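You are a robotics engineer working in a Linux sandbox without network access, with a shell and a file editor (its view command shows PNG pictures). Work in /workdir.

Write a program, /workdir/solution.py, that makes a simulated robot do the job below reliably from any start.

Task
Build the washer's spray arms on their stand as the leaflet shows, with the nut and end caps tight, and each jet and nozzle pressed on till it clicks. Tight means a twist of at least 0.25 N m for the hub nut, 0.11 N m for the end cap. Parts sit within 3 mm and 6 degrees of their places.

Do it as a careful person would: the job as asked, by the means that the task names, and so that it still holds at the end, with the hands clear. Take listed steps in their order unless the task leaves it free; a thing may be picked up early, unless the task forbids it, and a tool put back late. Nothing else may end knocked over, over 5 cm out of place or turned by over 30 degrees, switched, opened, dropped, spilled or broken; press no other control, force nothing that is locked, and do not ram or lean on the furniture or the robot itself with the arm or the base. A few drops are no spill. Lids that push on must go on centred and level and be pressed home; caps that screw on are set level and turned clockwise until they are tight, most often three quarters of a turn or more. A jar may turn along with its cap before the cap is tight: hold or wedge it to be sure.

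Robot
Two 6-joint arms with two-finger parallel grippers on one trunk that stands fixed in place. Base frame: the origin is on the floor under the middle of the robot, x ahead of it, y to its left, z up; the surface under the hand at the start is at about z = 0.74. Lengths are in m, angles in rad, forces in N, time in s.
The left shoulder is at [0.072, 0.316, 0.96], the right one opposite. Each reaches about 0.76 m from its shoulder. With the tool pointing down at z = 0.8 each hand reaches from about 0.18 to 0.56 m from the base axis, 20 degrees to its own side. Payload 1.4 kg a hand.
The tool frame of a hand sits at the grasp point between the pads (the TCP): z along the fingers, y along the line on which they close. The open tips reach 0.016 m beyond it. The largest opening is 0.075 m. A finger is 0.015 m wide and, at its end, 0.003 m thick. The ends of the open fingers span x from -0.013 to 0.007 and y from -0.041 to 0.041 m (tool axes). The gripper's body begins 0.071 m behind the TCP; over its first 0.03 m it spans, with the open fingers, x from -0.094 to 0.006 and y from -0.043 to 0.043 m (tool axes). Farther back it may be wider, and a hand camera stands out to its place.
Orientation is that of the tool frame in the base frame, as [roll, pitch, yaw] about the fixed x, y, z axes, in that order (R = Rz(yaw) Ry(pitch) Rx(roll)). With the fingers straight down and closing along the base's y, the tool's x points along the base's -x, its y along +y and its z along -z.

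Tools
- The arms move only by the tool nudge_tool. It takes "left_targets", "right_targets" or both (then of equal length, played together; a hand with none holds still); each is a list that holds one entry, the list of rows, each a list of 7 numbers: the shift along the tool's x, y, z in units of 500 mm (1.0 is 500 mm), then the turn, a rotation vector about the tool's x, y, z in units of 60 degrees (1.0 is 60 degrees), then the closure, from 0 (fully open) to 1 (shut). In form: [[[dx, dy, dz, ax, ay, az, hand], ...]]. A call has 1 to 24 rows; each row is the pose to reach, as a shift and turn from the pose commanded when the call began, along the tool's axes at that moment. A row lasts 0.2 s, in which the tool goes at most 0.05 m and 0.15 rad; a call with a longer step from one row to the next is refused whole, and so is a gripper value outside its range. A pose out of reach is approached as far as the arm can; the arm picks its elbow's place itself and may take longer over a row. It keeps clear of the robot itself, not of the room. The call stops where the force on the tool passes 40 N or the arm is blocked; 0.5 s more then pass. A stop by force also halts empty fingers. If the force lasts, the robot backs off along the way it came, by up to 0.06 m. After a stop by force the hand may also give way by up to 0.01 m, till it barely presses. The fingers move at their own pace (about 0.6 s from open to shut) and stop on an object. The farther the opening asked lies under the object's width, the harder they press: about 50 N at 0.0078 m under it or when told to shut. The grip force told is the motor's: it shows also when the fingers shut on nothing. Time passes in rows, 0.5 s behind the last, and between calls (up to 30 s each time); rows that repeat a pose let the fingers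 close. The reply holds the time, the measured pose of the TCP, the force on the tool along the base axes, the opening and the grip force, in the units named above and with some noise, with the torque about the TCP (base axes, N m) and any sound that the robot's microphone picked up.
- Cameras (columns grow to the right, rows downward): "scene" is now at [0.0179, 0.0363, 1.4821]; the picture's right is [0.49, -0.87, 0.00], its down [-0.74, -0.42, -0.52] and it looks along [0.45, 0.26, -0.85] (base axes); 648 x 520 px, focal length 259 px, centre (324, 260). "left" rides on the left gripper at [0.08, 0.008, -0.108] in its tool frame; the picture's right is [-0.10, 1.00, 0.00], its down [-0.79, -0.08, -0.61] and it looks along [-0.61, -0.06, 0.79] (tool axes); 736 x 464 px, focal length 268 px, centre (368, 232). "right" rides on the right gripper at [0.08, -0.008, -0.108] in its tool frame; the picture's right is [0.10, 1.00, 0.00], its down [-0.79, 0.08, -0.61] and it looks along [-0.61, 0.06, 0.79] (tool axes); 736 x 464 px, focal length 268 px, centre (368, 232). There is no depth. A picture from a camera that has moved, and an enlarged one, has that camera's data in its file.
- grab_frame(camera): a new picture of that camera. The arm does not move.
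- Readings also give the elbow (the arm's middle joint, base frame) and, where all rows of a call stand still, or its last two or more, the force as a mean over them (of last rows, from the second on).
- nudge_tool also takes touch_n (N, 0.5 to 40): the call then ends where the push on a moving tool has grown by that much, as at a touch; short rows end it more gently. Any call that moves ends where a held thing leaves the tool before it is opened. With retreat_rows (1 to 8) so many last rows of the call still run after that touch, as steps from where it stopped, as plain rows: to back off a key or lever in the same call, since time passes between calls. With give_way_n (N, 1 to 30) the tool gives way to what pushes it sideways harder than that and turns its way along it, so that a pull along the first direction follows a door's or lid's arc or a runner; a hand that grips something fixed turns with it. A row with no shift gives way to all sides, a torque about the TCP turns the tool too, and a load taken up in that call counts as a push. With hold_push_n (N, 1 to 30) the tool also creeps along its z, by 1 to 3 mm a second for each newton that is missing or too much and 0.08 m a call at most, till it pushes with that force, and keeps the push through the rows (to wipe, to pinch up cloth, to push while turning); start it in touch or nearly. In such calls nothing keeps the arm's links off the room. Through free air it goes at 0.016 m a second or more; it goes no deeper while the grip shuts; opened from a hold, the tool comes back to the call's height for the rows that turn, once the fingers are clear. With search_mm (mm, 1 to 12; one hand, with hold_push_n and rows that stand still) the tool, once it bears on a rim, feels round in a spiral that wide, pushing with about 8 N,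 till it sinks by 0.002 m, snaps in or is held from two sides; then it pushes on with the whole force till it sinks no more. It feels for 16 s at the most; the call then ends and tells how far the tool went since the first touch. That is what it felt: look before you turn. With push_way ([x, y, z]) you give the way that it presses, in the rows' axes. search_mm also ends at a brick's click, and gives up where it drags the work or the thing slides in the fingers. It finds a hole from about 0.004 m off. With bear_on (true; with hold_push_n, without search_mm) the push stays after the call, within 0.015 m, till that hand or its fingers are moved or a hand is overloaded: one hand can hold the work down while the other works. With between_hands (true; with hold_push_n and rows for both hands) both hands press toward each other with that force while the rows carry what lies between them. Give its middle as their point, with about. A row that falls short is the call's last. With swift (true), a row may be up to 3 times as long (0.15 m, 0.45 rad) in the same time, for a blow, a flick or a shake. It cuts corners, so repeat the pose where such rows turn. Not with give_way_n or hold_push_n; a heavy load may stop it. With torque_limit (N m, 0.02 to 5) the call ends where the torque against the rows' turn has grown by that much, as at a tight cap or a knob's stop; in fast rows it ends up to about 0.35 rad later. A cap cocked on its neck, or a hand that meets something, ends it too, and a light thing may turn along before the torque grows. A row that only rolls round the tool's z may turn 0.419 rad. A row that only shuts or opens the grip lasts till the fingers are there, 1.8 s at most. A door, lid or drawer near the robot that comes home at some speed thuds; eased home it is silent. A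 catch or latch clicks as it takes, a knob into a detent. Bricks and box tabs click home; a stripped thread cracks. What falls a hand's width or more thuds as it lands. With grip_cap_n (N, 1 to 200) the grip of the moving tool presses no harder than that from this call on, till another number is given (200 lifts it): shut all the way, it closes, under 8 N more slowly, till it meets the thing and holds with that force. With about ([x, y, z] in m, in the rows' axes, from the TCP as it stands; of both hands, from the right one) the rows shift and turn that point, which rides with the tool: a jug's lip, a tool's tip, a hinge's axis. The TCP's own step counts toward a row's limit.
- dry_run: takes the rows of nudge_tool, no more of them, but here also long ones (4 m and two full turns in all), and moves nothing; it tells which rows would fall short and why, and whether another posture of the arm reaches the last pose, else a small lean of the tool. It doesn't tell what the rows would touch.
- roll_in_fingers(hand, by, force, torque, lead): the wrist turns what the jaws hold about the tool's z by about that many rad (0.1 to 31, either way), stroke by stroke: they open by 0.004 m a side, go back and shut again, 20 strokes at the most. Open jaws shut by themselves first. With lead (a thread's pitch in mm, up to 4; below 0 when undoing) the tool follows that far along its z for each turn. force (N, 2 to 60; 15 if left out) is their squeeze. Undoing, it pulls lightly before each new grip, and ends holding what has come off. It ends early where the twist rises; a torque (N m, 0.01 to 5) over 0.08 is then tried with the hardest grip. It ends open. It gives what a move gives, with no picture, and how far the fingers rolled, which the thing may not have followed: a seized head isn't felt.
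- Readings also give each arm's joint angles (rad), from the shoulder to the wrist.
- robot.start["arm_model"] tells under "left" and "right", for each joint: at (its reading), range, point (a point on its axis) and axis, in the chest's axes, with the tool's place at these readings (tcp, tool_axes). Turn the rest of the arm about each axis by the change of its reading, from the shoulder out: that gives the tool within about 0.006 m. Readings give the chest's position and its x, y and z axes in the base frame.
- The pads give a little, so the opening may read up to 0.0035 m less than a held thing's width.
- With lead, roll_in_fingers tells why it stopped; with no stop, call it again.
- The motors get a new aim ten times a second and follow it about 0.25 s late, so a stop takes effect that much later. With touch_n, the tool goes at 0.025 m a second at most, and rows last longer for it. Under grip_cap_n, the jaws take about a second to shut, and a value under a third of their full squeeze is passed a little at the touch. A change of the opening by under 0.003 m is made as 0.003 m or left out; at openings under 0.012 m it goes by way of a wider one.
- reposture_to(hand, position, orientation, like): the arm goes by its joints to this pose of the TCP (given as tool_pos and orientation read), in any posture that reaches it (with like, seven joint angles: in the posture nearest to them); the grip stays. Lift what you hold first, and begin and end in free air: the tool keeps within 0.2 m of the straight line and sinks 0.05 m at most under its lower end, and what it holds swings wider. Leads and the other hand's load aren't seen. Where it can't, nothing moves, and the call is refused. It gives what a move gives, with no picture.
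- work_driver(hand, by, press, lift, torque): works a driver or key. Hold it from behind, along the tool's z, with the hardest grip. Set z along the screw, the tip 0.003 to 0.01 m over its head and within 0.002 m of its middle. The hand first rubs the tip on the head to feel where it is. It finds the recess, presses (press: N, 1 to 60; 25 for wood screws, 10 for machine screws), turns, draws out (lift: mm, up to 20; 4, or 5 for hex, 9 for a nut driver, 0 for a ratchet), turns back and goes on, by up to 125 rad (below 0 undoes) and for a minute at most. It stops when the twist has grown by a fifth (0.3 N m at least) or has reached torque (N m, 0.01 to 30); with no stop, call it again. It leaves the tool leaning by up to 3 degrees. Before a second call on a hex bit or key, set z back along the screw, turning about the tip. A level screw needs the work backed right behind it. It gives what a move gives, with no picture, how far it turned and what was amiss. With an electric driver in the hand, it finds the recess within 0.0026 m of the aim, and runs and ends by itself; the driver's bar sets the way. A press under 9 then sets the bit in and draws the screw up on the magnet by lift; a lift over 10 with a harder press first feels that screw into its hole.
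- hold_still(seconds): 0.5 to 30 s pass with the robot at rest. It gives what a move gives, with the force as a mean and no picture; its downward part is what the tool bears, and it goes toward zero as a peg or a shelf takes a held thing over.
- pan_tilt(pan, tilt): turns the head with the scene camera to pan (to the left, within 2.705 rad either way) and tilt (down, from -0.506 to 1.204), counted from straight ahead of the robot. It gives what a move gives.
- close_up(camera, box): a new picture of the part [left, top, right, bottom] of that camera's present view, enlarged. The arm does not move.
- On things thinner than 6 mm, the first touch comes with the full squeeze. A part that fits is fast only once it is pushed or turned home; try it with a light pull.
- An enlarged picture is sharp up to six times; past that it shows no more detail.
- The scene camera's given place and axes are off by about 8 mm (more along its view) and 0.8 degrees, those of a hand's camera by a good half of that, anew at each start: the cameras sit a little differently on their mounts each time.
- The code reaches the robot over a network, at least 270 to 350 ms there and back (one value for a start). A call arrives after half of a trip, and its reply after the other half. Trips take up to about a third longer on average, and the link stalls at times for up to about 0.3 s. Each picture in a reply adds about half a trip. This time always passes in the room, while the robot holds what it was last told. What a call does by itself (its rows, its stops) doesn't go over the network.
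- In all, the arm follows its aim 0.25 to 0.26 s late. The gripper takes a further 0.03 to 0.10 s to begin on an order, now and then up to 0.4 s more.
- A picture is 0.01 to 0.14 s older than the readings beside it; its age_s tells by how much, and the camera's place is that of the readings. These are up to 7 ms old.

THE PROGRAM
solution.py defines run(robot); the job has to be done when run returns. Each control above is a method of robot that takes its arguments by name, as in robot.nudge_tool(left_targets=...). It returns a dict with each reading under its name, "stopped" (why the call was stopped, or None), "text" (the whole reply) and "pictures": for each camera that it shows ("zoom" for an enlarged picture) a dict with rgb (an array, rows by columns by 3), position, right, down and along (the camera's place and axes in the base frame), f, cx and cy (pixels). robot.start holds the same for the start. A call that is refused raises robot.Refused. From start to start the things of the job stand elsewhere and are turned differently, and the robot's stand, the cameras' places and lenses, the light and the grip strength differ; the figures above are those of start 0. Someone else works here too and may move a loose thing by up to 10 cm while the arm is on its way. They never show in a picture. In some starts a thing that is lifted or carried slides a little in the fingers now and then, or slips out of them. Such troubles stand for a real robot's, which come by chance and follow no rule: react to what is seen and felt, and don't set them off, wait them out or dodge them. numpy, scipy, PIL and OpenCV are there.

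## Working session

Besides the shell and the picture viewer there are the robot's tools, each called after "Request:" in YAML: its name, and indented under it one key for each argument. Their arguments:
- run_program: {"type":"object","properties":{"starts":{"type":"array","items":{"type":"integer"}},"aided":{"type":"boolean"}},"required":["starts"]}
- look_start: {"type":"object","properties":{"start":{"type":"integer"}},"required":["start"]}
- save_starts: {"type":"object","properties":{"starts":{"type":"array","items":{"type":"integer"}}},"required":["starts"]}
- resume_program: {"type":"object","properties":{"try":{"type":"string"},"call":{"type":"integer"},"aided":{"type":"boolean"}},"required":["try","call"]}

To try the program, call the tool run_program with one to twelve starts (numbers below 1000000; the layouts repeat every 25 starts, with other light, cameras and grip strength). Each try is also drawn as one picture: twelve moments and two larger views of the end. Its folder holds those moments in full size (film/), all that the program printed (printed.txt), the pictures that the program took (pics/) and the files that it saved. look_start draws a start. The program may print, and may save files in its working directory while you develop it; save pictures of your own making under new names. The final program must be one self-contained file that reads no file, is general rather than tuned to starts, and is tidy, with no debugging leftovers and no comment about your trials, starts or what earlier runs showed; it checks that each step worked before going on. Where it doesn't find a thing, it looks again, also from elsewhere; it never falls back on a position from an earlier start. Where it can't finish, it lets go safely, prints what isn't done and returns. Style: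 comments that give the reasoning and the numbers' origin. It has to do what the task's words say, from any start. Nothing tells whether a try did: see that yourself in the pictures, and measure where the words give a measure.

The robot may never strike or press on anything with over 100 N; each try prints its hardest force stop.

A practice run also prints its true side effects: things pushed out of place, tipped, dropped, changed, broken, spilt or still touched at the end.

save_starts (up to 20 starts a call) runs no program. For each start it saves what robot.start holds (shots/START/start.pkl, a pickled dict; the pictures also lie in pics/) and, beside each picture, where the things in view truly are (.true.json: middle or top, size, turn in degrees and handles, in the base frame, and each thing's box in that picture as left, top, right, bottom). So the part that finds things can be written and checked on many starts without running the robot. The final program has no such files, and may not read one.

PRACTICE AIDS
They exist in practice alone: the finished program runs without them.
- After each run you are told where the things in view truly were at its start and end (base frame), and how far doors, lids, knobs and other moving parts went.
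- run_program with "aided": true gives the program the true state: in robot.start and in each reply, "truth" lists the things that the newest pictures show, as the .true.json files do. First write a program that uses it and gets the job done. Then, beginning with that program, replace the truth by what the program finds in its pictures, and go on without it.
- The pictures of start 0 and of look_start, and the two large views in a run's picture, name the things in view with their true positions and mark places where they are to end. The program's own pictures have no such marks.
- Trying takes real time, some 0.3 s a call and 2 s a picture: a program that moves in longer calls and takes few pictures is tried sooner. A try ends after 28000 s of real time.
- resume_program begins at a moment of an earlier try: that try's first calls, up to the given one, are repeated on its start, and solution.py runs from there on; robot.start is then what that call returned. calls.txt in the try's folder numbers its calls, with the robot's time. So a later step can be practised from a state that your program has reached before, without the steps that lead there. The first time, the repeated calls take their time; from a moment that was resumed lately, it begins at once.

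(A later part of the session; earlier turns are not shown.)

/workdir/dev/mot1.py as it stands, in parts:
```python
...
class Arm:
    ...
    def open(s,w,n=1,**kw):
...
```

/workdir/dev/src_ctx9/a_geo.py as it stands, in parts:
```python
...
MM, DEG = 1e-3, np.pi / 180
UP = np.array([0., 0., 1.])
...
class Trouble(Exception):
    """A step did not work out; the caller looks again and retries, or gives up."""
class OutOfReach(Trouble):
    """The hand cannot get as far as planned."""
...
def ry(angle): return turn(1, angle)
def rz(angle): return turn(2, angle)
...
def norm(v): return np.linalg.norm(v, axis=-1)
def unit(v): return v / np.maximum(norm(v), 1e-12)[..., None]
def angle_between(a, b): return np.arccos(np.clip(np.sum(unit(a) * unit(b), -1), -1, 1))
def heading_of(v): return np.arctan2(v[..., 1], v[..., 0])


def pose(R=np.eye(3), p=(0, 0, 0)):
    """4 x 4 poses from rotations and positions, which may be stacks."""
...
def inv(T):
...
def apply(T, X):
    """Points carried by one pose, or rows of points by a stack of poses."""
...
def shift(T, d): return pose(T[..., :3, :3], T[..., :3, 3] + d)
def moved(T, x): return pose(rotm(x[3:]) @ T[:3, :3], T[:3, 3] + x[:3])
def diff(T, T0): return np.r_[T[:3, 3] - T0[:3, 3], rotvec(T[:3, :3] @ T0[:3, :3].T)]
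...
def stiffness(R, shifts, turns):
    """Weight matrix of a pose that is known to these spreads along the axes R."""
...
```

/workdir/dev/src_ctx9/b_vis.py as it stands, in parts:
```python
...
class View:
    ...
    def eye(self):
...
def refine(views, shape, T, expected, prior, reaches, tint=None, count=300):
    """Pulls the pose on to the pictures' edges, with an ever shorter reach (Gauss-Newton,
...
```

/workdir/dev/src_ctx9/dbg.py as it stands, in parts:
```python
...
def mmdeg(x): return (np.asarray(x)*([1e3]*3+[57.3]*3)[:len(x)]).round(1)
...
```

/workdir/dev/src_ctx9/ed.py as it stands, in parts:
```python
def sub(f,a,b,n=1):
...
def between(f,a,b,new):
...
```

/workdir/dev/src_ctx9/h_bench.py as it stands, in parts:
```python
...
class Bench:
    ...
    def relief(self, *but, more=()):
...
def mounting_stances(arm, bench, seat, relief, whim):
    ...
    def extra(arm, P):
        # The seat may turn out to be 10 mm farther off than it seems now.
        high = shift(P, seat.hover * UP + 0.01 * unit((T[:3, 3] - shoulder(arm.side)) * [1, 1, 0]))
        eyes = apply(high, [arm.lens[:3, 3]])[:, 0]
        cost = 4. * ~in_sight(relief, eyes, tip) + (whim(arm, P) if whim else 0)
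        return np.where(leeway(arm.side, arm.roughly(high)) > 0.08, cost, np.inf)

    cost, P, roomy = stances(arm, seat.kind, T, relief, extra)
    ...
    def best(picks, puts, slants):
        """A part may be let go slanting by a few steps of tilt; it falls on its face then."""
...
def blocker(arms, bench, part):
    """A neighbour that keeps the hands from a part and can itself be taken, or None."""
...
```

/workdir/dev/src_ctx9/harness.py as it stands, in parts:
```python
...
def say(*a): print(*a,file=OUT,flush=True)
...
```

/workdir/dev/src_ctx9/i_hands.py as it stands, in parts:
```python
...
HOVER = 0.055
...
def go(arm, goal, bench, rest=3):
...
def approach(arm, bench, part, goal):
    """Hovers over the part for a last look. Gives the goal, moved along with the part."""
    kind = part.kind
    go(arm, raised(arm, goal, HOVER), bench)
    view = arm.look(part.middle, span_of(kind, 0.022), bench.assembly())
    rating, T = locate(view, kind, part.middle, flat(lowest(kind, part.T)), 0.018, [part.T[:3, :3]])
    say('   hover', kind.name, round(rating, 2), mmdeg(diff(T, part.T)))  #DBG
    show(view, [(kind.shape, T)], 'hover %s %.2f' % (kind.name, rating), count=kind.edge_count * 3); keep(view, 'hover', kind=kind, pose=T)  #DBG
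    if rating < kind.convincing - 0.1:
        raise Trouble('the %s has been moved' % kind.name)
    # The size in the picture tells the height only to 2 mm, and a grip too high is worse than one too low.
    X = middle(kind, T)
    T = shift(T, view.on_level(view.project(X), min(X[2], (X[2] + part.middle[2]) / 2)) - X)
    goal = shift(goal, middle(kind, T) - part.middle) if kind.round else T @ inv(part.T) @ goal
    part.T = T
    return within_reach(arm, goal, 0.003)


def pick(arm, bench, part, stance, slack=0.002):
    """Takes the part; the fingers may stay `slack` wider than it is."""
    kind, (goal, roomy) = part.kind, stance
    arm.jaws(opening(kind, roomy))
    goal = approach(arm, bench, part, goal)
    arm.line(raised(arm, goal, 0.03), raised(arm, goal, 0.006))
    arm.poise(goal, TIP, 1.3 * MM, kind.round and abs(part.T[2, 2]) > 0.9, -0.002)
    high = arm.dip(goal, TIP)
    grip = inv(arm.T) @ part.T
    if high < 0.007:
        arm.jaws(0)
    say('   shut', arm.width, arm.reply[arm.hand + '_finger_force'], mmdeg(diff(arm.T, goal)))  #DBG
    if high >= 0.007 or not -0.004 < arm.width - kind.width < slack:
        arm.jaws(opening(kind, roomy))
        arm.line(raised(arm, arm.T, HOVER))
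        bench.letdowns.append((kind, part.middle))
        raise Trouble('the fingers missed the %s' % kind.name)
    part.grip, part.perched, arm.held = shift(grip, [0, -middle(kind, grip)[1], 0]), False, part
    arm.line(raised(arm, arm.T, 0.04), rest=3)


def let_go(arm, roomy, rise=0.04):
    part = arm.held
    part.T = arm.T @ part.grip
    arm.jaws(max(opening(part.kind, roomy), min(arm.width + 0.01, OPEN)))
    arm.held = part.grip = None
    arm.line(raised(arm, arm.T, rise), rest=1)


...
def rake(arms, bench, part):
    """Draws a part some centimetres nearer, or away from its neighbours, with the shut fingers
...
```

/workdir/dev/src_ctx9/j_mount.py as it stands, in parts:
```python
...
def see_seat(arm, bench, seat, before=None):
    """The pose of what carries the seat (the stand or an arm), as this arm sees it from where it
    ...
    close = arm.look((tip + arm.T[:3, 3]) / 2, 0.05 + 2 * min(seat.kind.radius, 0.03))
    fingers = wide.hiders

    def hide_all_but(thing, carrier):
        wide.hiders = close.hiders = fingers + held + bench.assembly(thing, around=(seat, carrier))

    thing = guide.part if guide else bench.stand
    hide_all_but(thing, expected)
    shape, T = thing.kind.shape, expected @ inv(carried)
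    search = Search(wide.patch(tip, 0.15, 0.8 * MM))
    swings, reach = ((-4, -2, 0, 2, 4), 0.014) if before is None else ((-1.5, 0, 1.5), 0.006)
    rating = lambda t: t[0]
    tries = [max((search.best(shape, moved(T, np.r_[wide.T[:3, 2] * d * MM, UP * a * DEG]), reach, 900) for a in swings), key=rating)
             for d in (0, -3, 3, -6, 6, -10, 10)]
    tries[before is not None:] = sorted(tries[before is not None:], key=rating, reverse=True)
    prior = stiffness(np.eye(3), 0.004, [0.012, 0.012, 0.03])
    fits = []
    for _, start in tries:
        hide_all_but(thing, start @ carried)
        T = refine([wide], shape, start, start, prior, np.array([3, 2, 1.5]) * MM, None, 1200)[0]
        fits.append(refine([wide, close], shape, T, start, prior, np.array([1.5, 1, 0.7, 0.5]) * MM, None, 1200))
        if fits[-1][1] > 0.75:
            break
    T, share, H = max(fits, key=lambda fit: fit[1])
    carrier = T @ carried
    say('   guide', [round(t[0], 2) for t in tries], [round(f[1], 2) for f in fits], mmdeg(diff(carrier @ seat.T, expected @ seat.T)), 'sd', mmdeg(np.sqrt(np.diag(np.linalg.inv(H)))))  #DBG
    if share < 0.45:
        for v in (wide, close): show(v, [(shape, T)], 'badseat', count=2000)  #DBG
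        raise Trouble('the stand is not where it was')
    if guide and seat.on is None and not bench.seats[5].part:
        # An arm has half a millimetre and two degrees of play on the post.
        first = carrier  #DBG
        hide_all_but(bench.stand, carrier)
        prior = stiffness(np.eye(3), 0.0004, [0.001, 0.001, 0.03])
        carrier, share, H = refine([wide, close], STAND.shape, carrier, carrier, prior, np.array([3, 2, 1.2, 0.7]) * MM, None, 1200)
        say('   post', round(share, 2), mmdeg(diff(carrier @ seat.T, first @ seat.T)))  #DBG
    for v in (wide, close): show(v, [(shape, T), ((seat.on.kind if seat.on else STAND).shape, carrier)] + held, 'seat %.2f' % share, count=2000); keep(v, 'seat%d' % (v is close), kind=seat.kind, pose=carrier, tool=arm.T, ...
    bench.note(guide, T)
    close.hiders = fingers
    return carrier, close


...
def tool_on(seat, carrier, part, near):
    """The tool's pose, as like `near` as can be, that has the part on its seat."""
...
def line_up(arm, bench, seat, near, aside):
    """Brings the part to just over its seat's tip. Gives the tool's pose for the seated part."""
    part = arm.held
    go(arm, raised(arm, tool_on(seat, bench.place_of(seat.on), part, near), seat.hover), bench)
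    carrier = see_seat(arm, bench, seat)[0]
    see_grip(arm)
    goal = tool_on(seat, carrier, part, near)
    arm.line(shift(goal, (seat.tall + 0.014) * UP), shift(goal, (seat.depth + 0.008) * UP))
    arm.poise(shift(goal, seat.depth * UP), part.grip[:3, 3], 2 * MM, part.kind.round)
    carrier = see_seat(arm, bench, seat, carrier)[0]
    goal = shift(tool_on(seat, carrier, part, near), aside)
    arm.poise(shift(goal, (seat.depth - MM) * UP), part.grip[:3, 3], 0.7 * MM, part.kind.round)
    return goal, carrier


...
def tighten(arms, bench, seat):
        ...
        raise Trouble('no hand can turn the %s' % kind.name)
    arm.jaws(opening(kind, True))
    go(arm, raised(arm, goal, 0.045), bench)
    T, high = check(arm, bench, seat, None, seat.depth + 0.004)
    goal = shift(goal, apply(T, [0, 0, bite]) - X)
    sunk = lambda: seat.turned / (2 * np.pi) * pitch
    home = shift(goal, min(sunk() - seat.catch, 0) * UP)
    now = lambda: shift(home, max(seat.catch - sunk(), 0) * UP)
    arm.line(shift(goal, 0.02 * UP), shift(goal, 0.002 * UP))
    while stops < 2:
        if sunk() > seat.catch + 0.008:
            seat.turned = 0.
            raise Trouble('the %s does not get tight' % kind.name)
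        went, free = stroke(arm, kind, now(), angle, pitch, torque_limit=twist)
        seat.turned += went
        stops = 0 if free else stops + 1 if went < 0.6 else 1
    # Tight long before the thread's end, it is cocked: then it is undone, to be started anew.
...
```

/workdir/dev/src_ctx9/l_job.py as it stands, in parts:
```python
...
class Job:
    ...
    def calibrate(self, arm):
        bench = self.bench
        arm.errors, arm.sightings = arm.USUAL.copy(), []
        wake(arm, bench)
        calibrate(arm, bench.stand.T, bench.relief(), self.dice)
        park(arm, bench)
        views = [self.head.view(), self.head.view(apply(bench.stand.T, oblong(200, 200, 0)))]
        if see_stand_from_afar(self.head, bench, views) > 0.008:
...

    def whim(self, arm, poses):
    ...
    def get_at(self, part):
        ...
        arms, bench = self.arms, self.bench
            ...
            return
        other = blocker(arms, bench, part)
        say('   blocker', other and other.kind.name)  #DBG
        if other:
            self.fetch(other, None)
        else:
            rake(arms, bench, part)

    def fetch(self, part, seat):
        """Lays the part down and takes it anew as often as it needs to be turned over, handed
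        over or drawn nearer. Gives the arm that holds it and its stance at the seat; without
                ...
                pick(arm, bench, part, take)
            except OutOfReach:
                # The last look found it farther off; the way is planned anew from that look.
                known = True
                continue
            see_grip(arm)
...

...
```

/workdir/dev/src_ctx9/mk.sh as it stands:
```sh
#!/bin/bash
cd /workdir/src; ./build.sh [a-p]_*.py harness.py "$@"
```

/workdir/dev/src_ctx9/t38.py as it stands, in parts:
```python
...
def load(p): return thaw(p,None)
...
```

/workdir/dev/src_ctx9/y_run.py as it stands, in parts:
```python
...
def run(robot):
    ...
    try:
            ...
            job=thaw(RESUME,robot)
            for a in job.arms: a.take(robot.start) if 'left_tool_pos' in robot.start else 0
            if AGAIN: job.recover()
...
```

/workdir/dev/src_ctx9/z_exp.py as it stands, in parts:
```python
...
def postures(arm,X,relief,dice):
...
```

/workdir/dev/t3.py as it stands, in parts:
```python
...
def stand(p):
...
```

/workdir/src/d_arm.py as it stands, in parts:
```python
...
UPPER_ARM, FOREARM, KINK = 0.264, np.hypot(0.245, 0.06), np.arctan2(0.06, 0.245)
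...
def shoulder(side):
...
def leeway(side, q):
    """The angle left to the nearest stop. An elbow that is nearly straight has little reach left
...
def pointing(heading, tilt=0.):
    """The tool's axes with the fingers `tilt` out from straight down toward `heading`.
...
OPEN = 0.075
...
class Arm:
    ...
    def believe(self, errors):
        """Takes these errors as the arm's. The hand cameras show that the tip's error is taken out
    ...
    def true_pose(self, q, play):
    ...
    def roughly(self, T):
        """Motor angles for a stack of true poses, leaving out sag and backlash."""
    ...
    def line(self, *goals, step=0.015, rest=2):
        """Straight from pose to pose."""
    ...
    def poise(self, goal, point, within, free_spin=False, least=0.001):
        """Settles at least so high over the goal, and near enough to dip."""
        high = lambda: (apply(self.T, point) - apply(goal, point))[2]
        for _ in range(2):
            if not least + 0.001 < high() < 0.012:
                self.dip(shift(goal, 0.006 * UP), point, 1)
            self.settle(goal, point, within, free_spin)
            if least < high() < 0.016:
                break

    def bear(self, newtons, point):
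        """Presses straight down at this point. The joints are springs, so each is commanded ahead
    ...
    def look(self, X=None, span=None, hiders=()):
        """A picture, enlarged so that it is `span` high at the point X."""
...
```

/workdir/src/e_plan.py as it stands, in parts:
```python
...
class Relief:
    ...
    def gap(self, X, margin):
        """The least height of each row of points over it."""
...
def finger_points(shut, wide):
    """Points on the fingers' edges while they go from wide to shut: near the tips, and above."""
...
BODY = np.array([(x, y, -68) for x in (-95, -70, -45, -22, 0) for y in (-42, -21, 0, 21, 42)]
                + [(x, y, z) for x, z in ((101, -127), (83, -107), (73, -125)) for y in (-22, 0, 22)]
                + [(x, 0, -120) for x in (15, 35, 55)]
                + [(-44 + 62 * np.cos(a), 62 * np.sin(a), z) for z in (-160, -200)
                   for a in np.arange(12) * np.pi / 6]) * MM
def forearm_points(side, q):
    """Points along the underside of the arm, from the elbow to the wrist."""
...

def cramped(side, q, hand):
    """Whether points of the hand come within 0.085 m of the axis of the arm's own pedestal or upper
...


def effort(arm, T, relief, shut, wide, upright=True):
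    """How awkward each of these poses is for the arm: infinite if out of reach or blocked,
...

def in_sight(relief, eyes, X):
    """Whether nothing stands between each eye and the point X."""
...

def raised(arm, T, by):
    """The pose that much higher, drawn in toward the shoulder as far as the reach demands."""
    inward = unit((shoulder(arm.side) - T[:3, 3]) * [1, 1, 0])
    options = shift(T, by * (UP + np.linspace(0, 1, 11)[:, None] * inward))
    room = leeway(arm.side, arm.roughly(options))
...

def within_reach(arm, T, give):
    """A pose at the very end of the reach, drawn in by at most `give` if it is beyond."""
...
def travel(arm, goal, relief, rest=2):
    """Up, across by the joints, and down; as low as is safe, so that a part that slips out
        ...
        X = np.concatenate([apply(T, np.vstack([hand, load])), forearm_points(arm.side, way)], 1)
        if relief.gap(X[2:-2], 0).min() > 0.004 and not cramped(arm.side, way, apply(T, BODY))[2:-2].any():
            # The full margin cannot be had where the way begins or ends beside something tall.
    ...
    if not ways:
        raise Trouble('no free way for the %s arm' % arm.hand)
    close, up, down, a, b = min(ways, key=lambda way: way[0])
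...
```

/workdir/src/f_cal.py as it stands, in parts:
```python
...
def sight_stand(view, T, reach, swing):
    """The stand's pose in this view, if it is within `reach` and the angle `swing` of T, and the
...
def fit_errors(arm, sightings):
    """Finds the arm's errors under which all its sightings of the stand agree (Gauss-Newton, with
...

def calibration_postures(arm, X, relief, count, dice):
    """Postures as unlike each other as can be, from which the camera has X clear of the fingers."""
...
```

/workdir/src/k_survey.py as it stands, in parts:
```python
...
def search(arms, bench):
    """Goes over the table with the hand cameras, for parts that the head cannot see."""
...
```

```bash
cd /workdir/src; cat ed.py; cat > /tmp/e.py <<'EOF'
from ed import *
# ---- cramped with strictness
between('e_plan.py','def cramped(','def effort(','''def cramped(side, q, hand, strictness=1.):
    """Whether points of the hand come within 0.085 m of the axis of the arm's own pedestal or upper
    arm (the robot refuses from about 0.065 m on), or hand or forearm near the other arm or the neck."""
    X = (hand - shoulder(side)) @ rz(q[..., 0])
    pedestal = norm(X[..., :2]) ** 2 + np.maximum(X[..., 2], 0) ** 2
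    X = (X - [0.02, 0, 0]) @ ry(q[..., 1])
    upper_arm = norm(X[..., :2]) ** 2 + (X[..., 2] - np.clip(X[..., 2], 0, UPPER_ARM)) ** 2
    X = np.concatenate([hand, forearm_points(side, q)], -2)[..., :2]
    others = np.minimum(norm(X - shoulder(-side)[:2]) / 0.16, norm(X) / 0.13)
    return np.minimum(np.sqrt(np.minimum(pedestal, upper_arm)).min(-1) / 0.085, others.min(-1)) < strictness


''')
sub('e_plan.py',"cramped(arm.side, way, apply(T, BODY))[2:-2]","cramped(arm.side, way, apply(T, BODY), 0.95)[2:-2]")
sub('e_plan.py',"raise Trouble('no free way","raise OutOfReach('no free way")
sub('e_plan.py','''def raised(arm, T, by):
    """The pose that much higher, drawn in toward the shoulder as far as the reach demands."""
    inward = unit((shoulder(arm.side) - T[:3, 3]) * [1, 1, 0])
    options = shift(T, by * (UP + np.linspace''','''def raised(arm, T, by, way=UP):
    """The pose that much higher, drawn in toward the shoulder as far as the reach demands."""
    inward = unit((shoulder(arm.side) - T[:3, 3]) * [1, 1, 0])
    options = shift(T, by * (way + np.linspace''')
sub('e_plan.py','''def within_reach(''','''def backed(arm, T, by):
    """As `raised`, but in the plane between the fingers, so that a rolled hand passes the part."""
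    return raised(arm, T, by, unit(UP - T[2, 1] * T[:3, 1]))


def within_reach(''')
# ---- calibration
s=open('f_cal.py').read()
s=s[:s.index('def calibration_postures')]+'''def postures_in_view(arm, X, relief, dice, stretched):
    """Postures from which the camera has X clear of the fingers, with the elbow well bent or
    else nearly straight."""
    n, draw = 30000, dice.uniform
    toward = heading_of(X - shoulder(arm.side)) + draw(-1, 1, n)
    reach, tilt = (draw(0.45, 0.74, n), draw(0, 62, n)) if stretched else (draw(0.2, 0.62, n), draw(-20, 50, n))
    place = shoulder(arm.side) + np.c_[reach * np.cos(toward), reach * np.sin(toward), draw(-0.04, 0.04, n)]
    T = pose(pointing(toward + draw(-0.5, 0.5, n), tilt * DEG) @ rz(draw(-100, 100, n) * DEG), place)
    c = (inv(T @ arm.lens) @ np.r_[X, 1])[:, :3]
    near = max(0.42, norm(X - shoulder(arm.side)) - 0.2)
    T = T[(c[:, 2] > 0.15) & (norm(c) < near) & (np.abs(c[:, 0] / c[:, 2]) < 0.7) & (np.abs(c[:, 1] / c[:, 2] + 0.42) < 0.16)]
    q = np.nan_to_num(arm.roughly(T))
    high = relief.gap(apply(T, np.vstack(finger_points(OPEN, OPEN) + (BODY,))), 3) > 0.04
    elbow = (q[:, 2] < 38 * DEG) & (leeway(arm.side, q) > 0.08) if stretched else (q[:, 2] > 50 * DEG) & (leeway(arm.side, q) > 0.25)
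    return q[high & elbow & ~cramped(arm.side, q, apply(T, BODY), 1.15)]


def unlike(postures, count):
    """A few of these postures that are as unlike each other as can be, in the order of a short tour."""
    if len(postures) <= count:
        return postures
    chosen = [postures[norm(postures - postures.mean(0)).argmin()]]
    while len(chosen) < count:
        chosen.append(postures[norm(postures[:, None] - chosen).min(1).argmax()])
    tour = [chosen.pop(0)]
    while chosen:
        tour.append(chosen.pop(int(norm(np.array(chosen) - tour[-1]).argmin())))
    return tour


def calibrate(arm, stand, relief, dice):
    """The readings are some degrees off. Pictures of the stand from unlike postures tell how."""
    sightings = []
    arm.believe(arm.USUAL)
    arm.sightings = sightings  #DBG
    for stretched, count in ((False, 9), (True, 3)):
        for q in unlike(postures_in_view(arm, stand[:3, 3], relief, dice, stretched), count):
            try:
                travel(arm, arm.true_pose(q, 0), relief, rest=3)
            except OutOfReach:
                say('   skipped', (q / DEG).round())  #DBG
                continue
            say('   posture', (q / DEG).round())  #DBG
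            # The stand is sought the nearer to where it should appear, the more is known.
            reach, swing = (0.07, 10) if len(sightings) < 5 else (0.035, 4) if stretched else (0.02, 1)
            view = arm.look(stand[:3, 3] + 0.03 * UP, 0.45 if len(sightings) < 3 else 0.3 if stretched else 0.26)
            seen = sight_stand(view, stand, reach, swing * DEG)
            if seen:
                # Beyond the picture's own error, a posture repeats to about 0.4 mm and 0.1 degrees.
                spread = np.linalg.inv(seen[1]) + np.diag([0.4 * MM] * 3 + [0.1 * DEG] * 3) ** 2
                sightings.append((arm.q, arm.play, stand, inv(view.T) @ seen[0], np.linalg.inv(np.linalg.cholesky(spread))))
                fit_errors(arm, sightings)
        if len(sightings) < 5:
            raise Trouble('the %s hand did not find the stand' % arm.hand)
    say('calibrated', arm.hand, (arm.errors[:6] / DEG).round(1), mmdeg(arm.errors[6:12]), mmdeg(arm.errors[12:18]), (arm.errors[18:] / DEG).round(2))  #DBG
'''
open('f_cal.py','w').write(s)
sub('l_job.py',"        arm.errors, arm.sightings = arm.USUAL.copy(), []\n","")
sub('l_job.py','''        other = blocker(arms, bench, part)
        say('   blocker', other and other.kind.name)  #DBG
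        if other:
            self.fetch(other, None)
        else:
            rake(arms, bench, part)
''','''        other = blocker(arms, bench, part)
        say('   blocker', other and other.kind.name)  #DBG
        if other:
            self.fetch(other, None)
        elif part.kind.round:
            rake(arms, bench, part)
        else:
            raise Trouble('no hand can get at the %s' % part.kind.name)
''')
sub('l_job.py','''            except OutOfReach:
''','''            except OutOfReach:
                if any(arm.held for arm in arms):
                    raise
''')
# ---- rolled grips
sub('i_hands.py',"go(arm, raised(arm, goal, HOVER), bench)","go(arm, backed(arm, goal, HOVER), bench)")
sub('i_hands.py',"    arm.line(raised(arm, goal, 0.03), raised(arm, goal, 0.006))\n    arm.poise","    arm.line(backed(arm, goal, 0.03), backed(arm, goal, 0.006 * (1 - abs(goal[2, 1]))))\n    arm.poise")
sub('i_hands.py',"        arm.line(raised(arm, arm.T, HOVER))","        arm.line(backed(arm, arm.T, HOVER))")
sub('i_hands.py',"    arm.line(raised(arm, arm.T, rise), rest=1)","    arm.line(backed(arm, arm.T, rise), rest=1)")
# ---- tighten
sub('j_mount.py',"arm.line(shift(goal, 0.02 * UP), shift(goal, 0.002 * UP))","arm.line(raised(arm, goal, 0.02), raised(arm, goal, 0.002))")
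# ---- see_seat
between('j_mount.py',"    swings, reach = ((-4","    T, share, H = max(fits",'''    prior, fits = stiffness(np.eye(3), 0.004, [0.012, 0.012, 0.03]), []

    def best_start(farther, swings, reach):
        return max((search.best(shape, moved(guess, np.r_[wide.T[:3, 2] * farther * MM, UP * a * DEG]), reach, 900)
                    for a in swings), key=first)

    def starts():
        """Near to where it was seen just before; then farther round, and at other distances."""
        if before is not None:
            yield best_start(0, (-1.5, 0, 1.5), 0.006)
        yield from sorted((best_start(d, (-4, -2, 0, 2, 4), 0.014) for d in (0, -3, 3, -6, 6, -10, 10)), key=first, reverse=True)

    tries = []  #DBG
    for rating, start in starts():
        tries.append((rating,))  #DBG
        hide_all_but(thing, start @ carried)
        T = refine([wide], shape, start, start, prior, np.array([3, 2, 1.5]) * MM, None, 1200)[0]
        fits.append(refine([wide, close], shape, T, start, prior, np.array([1.5, 1, 0.7, 0.5]) * MM, None, 1200))
        if fits[-1][1] > 0.75:
            break
''')
sub('j_mount.py',"    shape, T = thing.kind.shape, expected @ inv(carried)","    shape, guess = thing.kind.shape, expected @ inv(carried)")
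sub('j_mount.py',"        first = carrier  #DBG","        first_ = carrier  #DBG")
sub('j_mount.py',"mmdeg(diff(carrier @ seat.T, first @ seat.T))","mmdeg(diff(carrier @ seat.T, first_ @ seat.T))")
sub('a_geo.py',"def heading_of(v): return np.arctan2(v[..., 1], v[..., 0])\n","def heading_of(v): return np.arctan2(v[..., 1], v[..., 0])\ndef first(items): return items[0]\n")
sub('j_mount.py','''    carrier = see_seat(arm, bench, seat, carrier)[0]
    goal = shift(tool_on(seat, carrier, part, near), aside)
    arm.poise(shift(goal, (seat.depth - MM) * UP), part.grip[:3, 3], 0.7 * MM, part.kind.round)
''','''    for _ in range(2):
        # A large correction throws doubt on one of the last two looks; a further one decides.
        carrier = see_seat(arm, bench, seat, carrier)[0]
        before, goal = goal, shift(tool_on(seat, carrier, part, near), aside)
        arm.poise(shift(goal, (seat.depth - MM) * UP), part.grip[:3, 3], 0.7 * MM, part.kind.round)
        if norm(apply(goal, part.grip[:3, 3]) - apply(before, part.grip[:3, 3])) < 0.004:
            break
''')
sub('h_bench.py','''        cost = 4. * ~in_sight(relief, eyes, tip) + (whim(arm, P) if whim else 0)
        return np.where(leeway(arm.side, arm.roughly(high)) > 0.08, cost, np.inf)
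''','''        q = arm.roughly(high)
        # With the elbow nearly straight, the readings are at their worst.
        cost = 4. * ~in_sight(relief, eyes, tip) + (np.maximum(0, 55 * DEG - q[:, 2]) / (15 * DEG)) ** 2
        return np.where(leeway(arm.side, q) > 0.08, cost + (whim(arm, P) if whim else 0), np.inf)
''')
EOF
PYTHONPATH=. python /tmp/e.py; grep -n "key=lambda [a-z]*: [a-z]*\[0\]" *_*.py | wc -l; grep -n "\bfirst\b" [a-p]_*.py | grep -v '"""\|# ' ; ./mk.sh y_run.py; python lint.py; cat k_survey.py
```

```text
def sub(f,a,b,n=1):
    s=open(f).read();assert s.count(a)>=1,(f,a);assert n==0 or s.count(a)==n,(f,a,s.count(a));open(f,'w').write(s.replace(a,b))
def between(f,a,b,new):
    s=open(f).read();i=s.index(a);j=s.index(b,i) if b else len(s);open(f,'w').write(s[:i]+new+s[j:])
13
a_geo.py:43:def first(items): return items[0]
j_mount.py:27:                    for a in swings), key=first)
j_mount.py:33:        yield from sorted((best_start(d, (-4, -2, 0, 2, 4), 0.014) for d in (0, -3, 3, -6, 6, -10, 10)), key=first, reverse=True)
twice []
from j_mount import *
# ---------------------------------------------------------------- finding things in plan views

STARK = 10      # grey levels a pixel; the boards and the plate stand out far more than shadows do


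def blur(image, sigma):
    return cv2.GaussianBlur(image, (0, 0), sigma)


def peaks(score, plan, z, apart, count):
    """The places of the highest local maxima of a score over a plan, and their scores."""
    v, u = np.nonzero((score >= cv2.dilate(score, np.ones((2 * int(apart) + 1,) * 2))) & (score > 0))
    k = np.argsort(-score[v, u])[:count]
    return list(zip(plan.on_level(np.c_[u[k], v[k]], z), score[v, u][k]))


def mosaic(views, X, half, grain):
    """One plan from pictures that were taken from one place, each laid over those before it."""
    plan = views[0].patch(X, half, grain, -UP)
    for view in views[1:]:
        tile = view.patch(X, half, grain, -UP)
        k = tile.valid > 0
        if k.any():
            # The exposure differs from picture to picture.
            plan.image[k] = tile.image[k] * np.median((plan.image[k][::50] + 1) / (tile.image[k][::50] + 1), 0)
    return plan


def find_stand(view):
    """The stand is the blue patch within reach that has the plate's outline."""
    grain = 4 * MM
    plan = view.patch(np.array([0.3, 0, TABLE]), 0.55, grain, -UP)
    blue = np.log(plan.image + 20) @ np.float32(BLUE) * plan.valid
    search, tries = Search(plan, BLUE, STARK), []
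    for X, score in peaks(blur(blue, 0.035 / grain) - blur(blue, 0.09 / grain), plan, TABLE + 0.014, 0.08 / grain, 3):
        for yaw in np.arange(0, 180, 4) * DEG:
            rating, T = search.best(STAND.shape[:1], pose(rz(yaw), [*X[:2], TABLE]), 0.05)
            tries.append((rating * score ** 2, rating, T))
    _, rating, T = max(tries, key=lambda t: t[0], default=(0, 0, None))
    say('   rating', rating)  #DBG
    if rating < 0.25:
        raise Trouble('the stand is not in sight')
    return T


def find_boards(view, stand):
    """The frame of the two boards, which lie 0.61 m apart with the stand between them."""
    search = Search(view.patch(stand[:3, 3], 0.65, 4 * MM, -UP), DARK, STARK)
    both = [block(0, y, 175, 110, 8) for y in (305, -305)]
    rating, T = max((search.best(both, pose(rz(heading_of(stand[:3, 3]) + yaw), stand[:3, 3]), 0.16, 200)
                     for yaw in np.arange(-70, 71, 2) * DEG), key=lambda t: t[0])
    say('   rating', rating)  #DBG
    if rating < 0.25:
        raise Trouble('the boards are not in sight')
    return T


def fit_flat(plan, shape, T, tint, spread):
    """The pose of a thing that lies flat near T and its weight matrix, or None. A camera that is not yet
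    levelled sees it off in height and lean as well, by `spread` times 15 mm and 1 degree."""
    search, away = Search(plan.patch(T[:3, 3], 0.27, 3 * MM, -UP), tint, STARK), unit(T[:3, 3] - plan.eye)
    T = max((search.best(shape[:1], moved(T, np.r_[away * d * spread, UP * yaw]), 0.045, 200)
             for yaw in np.arange(-8, 9, 2) * DEG for d in np.arange(-5, 6) * 0.012), key=lambda t: t[0])[1]
    prior = stiffness(np.eye(3), [0.02, 0.02, 0.015 * spread], [spread * DEG, spread * DEG, 0.1])
    rough = refine([plan], shape[:1], T, T, prior, np.array([10, 8, 6, 4, 3]) * MM, tint)[0]
    T, share, H = refine([plan], shape, rough, T, prior, np.array([3, 2, 2]) * MM, None if shape[1:] else tint, 500)
    say('   flat', round(share, 2), mmdeg(diff(T, level(T)))[2:5], mmdeg(np.sqrt(np.diag(np.linalg.inv(H)))))  #DBG
    return (T, H) if share > 0.65 else None


def levelling(camera, fits):
    """The camera's error, as the least motion of it that lays these things flat on the table."""
    x = np.zeros(6)
    for _ in range(4):
        H, pull = stiffness(camera[:3, :3], [0.006, 0.006, 0.015], DEG), np.zeros(6)
        for T, weight in fits:
            J = np.eye(6)[2:5] + np.outer([1, 0, 0], np.r_[0, 0, 0, np.cross((T - camera)[:3, 3], UP)])
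            W = np.linalg.inv(np.linalg.inv(weight)[2:5, 2:5] + np.diag([1.5 * MM, 0.3 * DEG, 0.3 * DEG]) ** 2)
            miss = diff(level(T), T)[2:5]
            W /= 1 + (miss - J @ x) @ W @ (miss - J @ x) / 4 * x.any()
            H, pull = H + J.T @ W @ J, pull + J.T @ W @ miss
        x = np.linalg.solve(H, pull)
    return moved(camera, x) @ inv(camera)


def covered(view, things, margin):
    """The pixels that these things take up, widened by so many pixels."""
    mask = np.zeros_like(view.valid)
    for shape, T in things:
        for piece in shape:
            X = apply(inv(view.T) @ T, piece.points)
            uv = X[:, :2] / np.maximum(X[:, 2:], 0.05) * view.f + view.centre
            cv2.fillConvexPoly(mask, cv2.convexHull(np.rint(uv).astype(np.int32)), 1)
    return cv2.dilate(mask, np.ones((2 * int(margin) + 1,) * 2)) > 0


def standing_out(plan, grain, slabs):
    """How the colours differ from the ground's, which is the median of the 70 mm around once
    the slabs on the table have been evened out."""
    colours = np.log(plan.image + 20)
    for slab in slabs:
        inside = covered(plan, [slab], 0) & (plan.valid > 0)
        outside = covered(plan, [slab], 0.03 / grain) & (plan.valid > 0) & ~inside
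        if inside.any() and outside.any():
            colours[inside] += np.median(colours[outside], 0) - np.median(colours[inside], 0)
    return colours - cv2.medianBlur(np.uint8(colours * 36 + 0.5), 2 * int(0.035 / grain) + 1) / np.float32(36)


def find_arm(plan, bench, kind):
    """The best place for a spray arm in the plan: its rating and pose."""
    tries = []
    for X in apply(bench.frame, [[-0.05, y, 0.012] for y in (-0.3, 0, 0.3)]):
        search = Search(plan.patch(X, 0.42, 2.5 * MM, -UP), None, 2.5)
        tries += [search.best(kind.shape, pose(rz(yaw), X), 0.24, 200) for yaw in np.arange(0, 180, 2.5) * DEG]
    places = []
    for _, T in sorted(tries, key=lambda t: -t[0]):
        if len(places) < 3 and all(norm((T - P)[:3, 3]) > 0.03 for P in places):
            places.append(T)
    return max((locate(plan, kind, middle(kind, T), bench.ground(kind), 0.02, attitudes(kind, T[:3, :3])) for T in places),
               key=lambda fit: fit[0])


def find_parts(plan, bench, lenience=0.):
    """Adds to the bench as many of the missing parts as the plan shows. The most distinct kinds
    go first, and what is found is left out of the later searches."""
    wanted, grain = bench.missing(), 2 * MM
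    standing = bench.assembly(bench.stand) + [(STAND.shape[1:], bench.stand.T)]
    plan = plan.behind(bench.fixtures + standing + [(part.kind.shape, part.T) for part in bench.loose()])
    coarse = plan.patch(plan.on_level(plan.size // 2, TABLE + 0.015), plan.size[0] / 2 * MM, grain, -UP)
    colours = standing_out(coarse, grain, [(BOARD, T) for T in bench.boards] + [(STAND.shape[:1], bench.stand.T)])
    pixels = np.moveaxis(np.indices(coarse.size), 0, -1).swapaxes(0, 1)
    colours[(coarse.valid == 0) | ~bench.on_table(coarse.on_level(pixels, TABLE), 0.02)] = 0
    for kind, hue in ((WASH_ARM, None), (RINSE_ARM, None), (JET, BLUE), (NOZZLE, RED), (SPACER, GREEN),
                      (WASHER, None), (RING, None), (CAP, DARK), (NUT, None)):
        count, fits = wanted.count(kind), []
        if count and not kind.round:
            fits = [find_arm(plan, bench, kind)]
        elif count:
            colours[covered(coarse, plan.hiders, 2)] = 0
            score = blur(norm(colours) if hue is None else colours @ np.float32(hue), 0.55 * kind.radius / grain)
            ground = bench.ground(kind)
            for X, strength in peaks(score, coarse, TABLE + 0.015, kind.radius / grain, count + (6 if hue is None else 2)):
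                rating, T = locate(plan, kind, X, ground, 0.5 * kind.radius + 0.006, attitudes(kind, None))
                fits.append((rating - 0.15 + min(strength, 0.5 if hue is None else 0.35) / 2, T))
                say('      cand', kind.name, round(rating, 2), round(strength, 2), X)  #DBG
        fits = [(rating - 0.12 * bench.let_down(kind, middle(kind, T)), T) for rating, T in fits]
        for rating, T in sorted(fits, key=lambda fit: -fit[0]):
            part = Part(kind, squared(kind, T, bench.ground(kind)))
            if count and bench.room_for(part) and rating > kind.convincing + kind.lookalike - lenience:
                count -= 1
                bench.parts.append(part)
                plan.hiders.append((kind.shape, T))
                say('   found', kind.name, round(rating, 2), part.middle, round(angle_between(T[:3, 2], UP) / DEG))  #DBG


# ---------------------------------------------------------------- looking over the table

def silhouette(arm):
    """Hulls round the arm's links, wide enough for an arm that is not yet calibrated."""
    T, joints, _ = forward(arm.side, arm.q + arm.twist(arm.q, 0))
    ball = np.vstack([circle(np.sqrt(1 - z * z), z, n=8) for z in (-0.9, 0, 0.9)]) / MM
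    chain = [(joints[1], 0.1), (joints[2], 0.075), (joints[3], 0.075), (T[:3, 3], 0.075)]
    return [Solid(np.vstack([a + r * ball, b + s * ball])) for (a, r), (b, s) in zip(chain, chain[1:])], arm.base


class Head:
    """The scene camera, with what is known of the error in its mount."""

    def __init__(self, robot, arms):
        self.robot, self.arms, self.error, self.whole = robot, arms, np.eye(4), None

    def view(self, X=None):
        """The whole picture, or enlarged round the points X; the arms are left out."""
        box = None
        if X is not None:
            uv = View.of(self.whole, camera_pose(self.whole) @ self.error).project(X)
            size = np.ptp(uv, axis=0) * [np.shape(self.whole['rgb'])[0] / np.shape(self.whole['rgb'])[1], 1]
            box = zoom_box(self.whole, (uv.min(0) + uv.max(0)) / 2, size.max())
        picture = snapshot(self.robot, 'scene', box)
        if X is None:
            self.whole = picture
        view = View.of(picture, camera_pose(picture) @ self.error)
        view.valid[covered(view, [silhouette(arm) for arm in self.arms], 0)] = 0
        return view

    def tiles(self, frame):
        """The table in six close-ups, which are twice as sharp as the whole picture."""
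        return [self.view(apply(frame, oblong(180, 240, 0) + [x, y, 0])) for x in (-0.205, 0.095) for y in (-0.42, 0, 0.42)]


def first_look(head):
    """Finds the stand and the boards, levels the camera by them, and finds the parts."""
    for pan in (None, 0., 0.8, -0.8):
        if pan is not None:
            head.robot.pan_tilt(pan=pan, tilt=1.)
        whole = head.view()
        try:
            stand = find_stand(whole)
            frame = find_boards(whole, stand)
            break
        except Trouble as trouble:
            print(trouble)
    else:
        raise Trouble('found the stand and the boards nowhere')
    views = [whole] + head.tiles(frame)
    plan = mosaic(views, frame[:3, 3], 0.7, MM)
    fits = [fit_flat(plan, STAND.shape, stand, BLUE, 1) or (stand, None)]
    fits += [fit_flat(plan, BOARD, T, DARK, 1) or (T, None) for T in (frame @ pose(p=[0, y, 0]) for y in BOARD_Y)]
    correction = levelling(whole.T, [fit for fit in fits if fit[1] is not None])
    head.error = head.error @ inv(whole.T) @ correction @ whole.T
    for view in views:
        view.T = correction @ view.T
    stand, *boards = (level(correction @ T) for T, _ in fits)
    bench = Bench(stand, level(correction @ frame), boards)
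    plan = mosaic(views, bench.frame[:3, 3] + 0.015 * UP, 0.7, MM)
    find_parts(plan, bench)
    show_bench(plan, bench)  #DBG
    return bench


def see_stand_from_afar(head, bench, views):
    """Finds the stand anew, wherever it may have been pushed. Gives how far that is."""
    before = bench.stand.T
    plan = mosaic(views, before[:3, 3], 0.4, MM)
    for look in (lambda: before, lambda: find_stand(views[0])):
        bench.stand.T = look()
        # The plate looks the same both ways round, but what is on it may not.
        bench.stand.T = bench.stand.T @ pose(rz(np.pi * (bench.stand.T[:3, 0] @ before[:3, 0] < 0)))
        fit = fit_flat(plan.behind(bench.assembly(bench.stand)), STAND.shape, bench.stand.T, BLUE, 0.15)
        bench.stand.T = level(fit[0]) if fit else before
        if fit:
            return norm((bench.stand.T - before)[:3, 3])
    return 0.


def survey(head, bench, lenience):
    """Finds all that lies loose anew."""
    for arm in head.arms:
        park(arm, bench)
    views = [head.view()] + head.tiles(bench.frame)
    see_stand_from_afar(head, bench, views)
    plan = mosaic(views, bench.frame[:3, 3] + 0.015 * UP, 0.7, MM)
    hidden = [part for part in bench.loose() if not part.perched and not bench.let_down(part.kind, part.middle)
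              and not plan.shows(plan.project(apply(part.T, part.kind.skin))).all()]
    bench.parts = [part for part in bench.parts if part.seat or part.perched]
    find_parts(plan, bench, lenience)
    # What the parked arms hide is taken to lie where it did, till a hand camera tells otherwise.
    for part in hidden:
        if part.kind in bench.missing() and bench.room_for(part):
            bench.parts.append(part)
    show_bench(plan, bench)  #DBG


def search(arms, bench):
    """Goes over the table with the hand cameras, for parts that the head cannot see."""
    grid = [(0, 0.305), (0, -0.305), (-0.2, 0), (-0.25, 0.28), (-0.05, 0.54), (0.2, 0.42),
            (-0.25, -0.28), (-0.05, -0.54), (0.2, -0.42), (0.05, 0), (-0.28, 0.54), (-0.28, -0.54)]
    for X in apply(bench.frame, np.c_[grid, np.full(len(grid), 0.015)]):
        if not bench.missing():
            return
        arm = min(arms, key=lambda arm: norm(X - shoulder(arm.side)))
        for place in viewpoints(arm, X, bench.relief(), 0.3)[:1]:
            go(arm, place, bench)
            view = arm.look()
            view.valid[covered(view, view.hiders, 4)] = 0
            plan = view.behind([]).patch(X, 0.25, MM, -UP)
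            for i, T in enumerate(bench.boards):
                fit = norm(T[:3, 3] - X) < 0.1 and fit_flat(plan, BOARD, T, DARK, 0.2)
                bench.boards[i] = level(fit[0]) if fit else T
            find_parts(plan, bench)
            show_bench(plan, bench)  #DBG
```

```bash
cd /workdir/src; sed -i -E 's/key=lambda ([a-z]+): \1\[0\]([,)])/key=first\2/g' [a-p]_*.py; sed -i 's/key=lambda t: -t\[0\])/key=first, reverse=True)/; s/key=lambda fit: -fit\[0\])/key=first, reverse=True)/' k_survey.py; grep -n "key=lambda" [a-p]_*.py | cut -c1-170; sed -i "s/            for a in job.arms: a.take(robot.start) if/            for a in job.arms: a.believe(a.errors)\n            for a in job.arms: a.take(robot.start) if/" y_run.py; ./mk.sh y_run.py; python lint.py
cat > t51.py <<'EOF'
from t38 import *
import glob,time
for run in ('032_start14','032_start1','031_start6','031_start4','030_start13'):
    job=load(sorted(glob.glob('/workdir/runs/%s/ck/*.pkl'%run))[0]);b=job.bench;rel=b.relief()
    for arm in job.arms:
        arm.believe(arm.USUAL)
        for s in (False,True):
            t=time.time();q=postures_in_view(arm,b.stand.T[:3,3],rel,job.dice,s);u=unlike(q,3 if s else 9)
            print(run,arm.hand,s,len(q),round(time.time()-t,1),(np.array(u)[:,2]/DEG).round() if len(u) else '')
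EOF
python t51.py
```

```text
h_bench.py:203:    for other in sorted(bench.loose(), key=lambda other: norm(other.middle - part.middle)):
i_hands.py:56:    arm = min(arms, key=lambda arm: norm(part.middle - shoulder(arm.side)))
j_mount.py:43:    T, share, H = max(fits, key=lambda fit: fit[1])
k_survey.py:262:        arm = min(arms, key=lambda arm: norm(X - shoulder(arm.side)))
l_job.py:121:        arm = min(arms, key=lambda arm: norm(part.middle - shoulder(arm.side)))
l_job.py:141:            part = min(bench.loose(kind), key=lambda p: norm(p.middle - X) - p.perched + self.dice.uniform(0, 0.3 * self.setbacks))
twice []
032_start14 left False 1321 0.1 [112.  66.  53.  64. 104. 146. 150. 139.  57.]
032_start14 left True 12 0.0 [38. 29. 28.]
032_start14 right False 684 0.0 [ 85.  84.  55. 127. 136. 129. 135.  91.  56.]
032_start14 right True 38 0.0 [31. 38. 34.]
032_start1 left False 1205 0.1 [102.  53.  54. 112. 131. 148. 154. 112.  57.]
032_start1 left True 20 0.0 [31. 35. 29.]
032_start1 right False 874 0.0 [101.  56.  59.  94. 150. 105. 141.  56.  52.]
032_start1 right True 27 0.0 [32. 38. 33.]
031_start6 left False 1375 0.1 [114.  67.  68. 120. 148. 150. 139. 146.  81.]
031_start6 left True 0 0.0 
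031_start6 right False 254 0.0 [ 81. 115.  92. 128. 133.  92. 132.  56.  56.]
031_start6 right True 33 0.1 [35. 28. 33.]
031_start4 left False 953 0.1 [ 94. 138. 107. 155.  61. 105. 144. 146.  55.]
031_start4 left True 31 0.0 [36. 31. 37.]
031_start4 right False 811 0.0 [ 93.  52.  52.  90. 137. 140. 109. 132.  53.]
031_start4 right True 47 0.0 [37. 36. 36.]
030_start13 left False 786 0.0 [ 95.  54.  66.  94. 143.  54.  59.  88. 136.]
030_start13 left True 59 0.0 [34. 36. 37.]
030_start13 right False 1218 0.0 [108. 108. 143. 148.  54.  51.  58. 132. 137.]
030_start13 right True 9 0.0 [28. 38. 37.]
```

```bash
cd /workdir/src; cat > /tmp/e.py <<'EOF'
from ed import *
between('f_cal.py',"    n, draw = 30000","    q = np.nan_to_num",'''    n, draw = 60000, dice.uniform
    toward = heading_of(X - shoulder(arm.side)) + draw(-1, 1, n)
    reach, tilt = (draw(0.45, 0.72, n), draw(-15, 55, n)) if stretched else (draw(0.2, 0.62, n), draw(-20, 50, n))
    place = shoulder(arm.side) + np.c_[reach * np.cos(toward), reach * np.sin(toward), draw(-0.04, 0.04, n)]
    T = pose(pointing(toward + draw(-0.5, 0.5, n), tilt * DEG) @ rz(draw(-110, 110, n) * DEG), place)
    c = (inv(T @ arm.lens) @ np.r_[X, 1])[:, :3]
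    near, aside = max(0.42, norm(X - shoulder(arm.side)) - 0.2), 0.9 if stretched else 0.7
    T = T[(c[:, 2] > 0.15) & (norm(c) < near) & (np.abs(c[:, 0] / c[:, 2]) < aside) & (np.abs(c[:, 1] / c[:, 2] + 0.42) < 0.16)]
''')
EOF
PYTHONPATH=. python /tmp/e.py; python t51.py | grep True;  ./mk.sh y_run.py; python lint.py
```

```text
032_start14 left True 27 0.1 [36. 32. 36.]
032_start14 right True 89 0.1 [31. 32. 34.]
032_start1 left True 32 0.1 [34. 35. 36.]
032_start1 right True 70 0.1 [35. 34. 37.]
031_start6 left True 1 0.0 [38.]
031_start6 right True 46 0.1 [31. 36. 31.]
031_start4 left True 58 0.1 [35. 31. 35.]
031_start4 right True 105 0.1 [32. 29. 29.]
030_start13 left True 99 0.1 [32. 32. 38.]
030_start13 right True 37 0.1 [36. 35. 30.]
twice []
```

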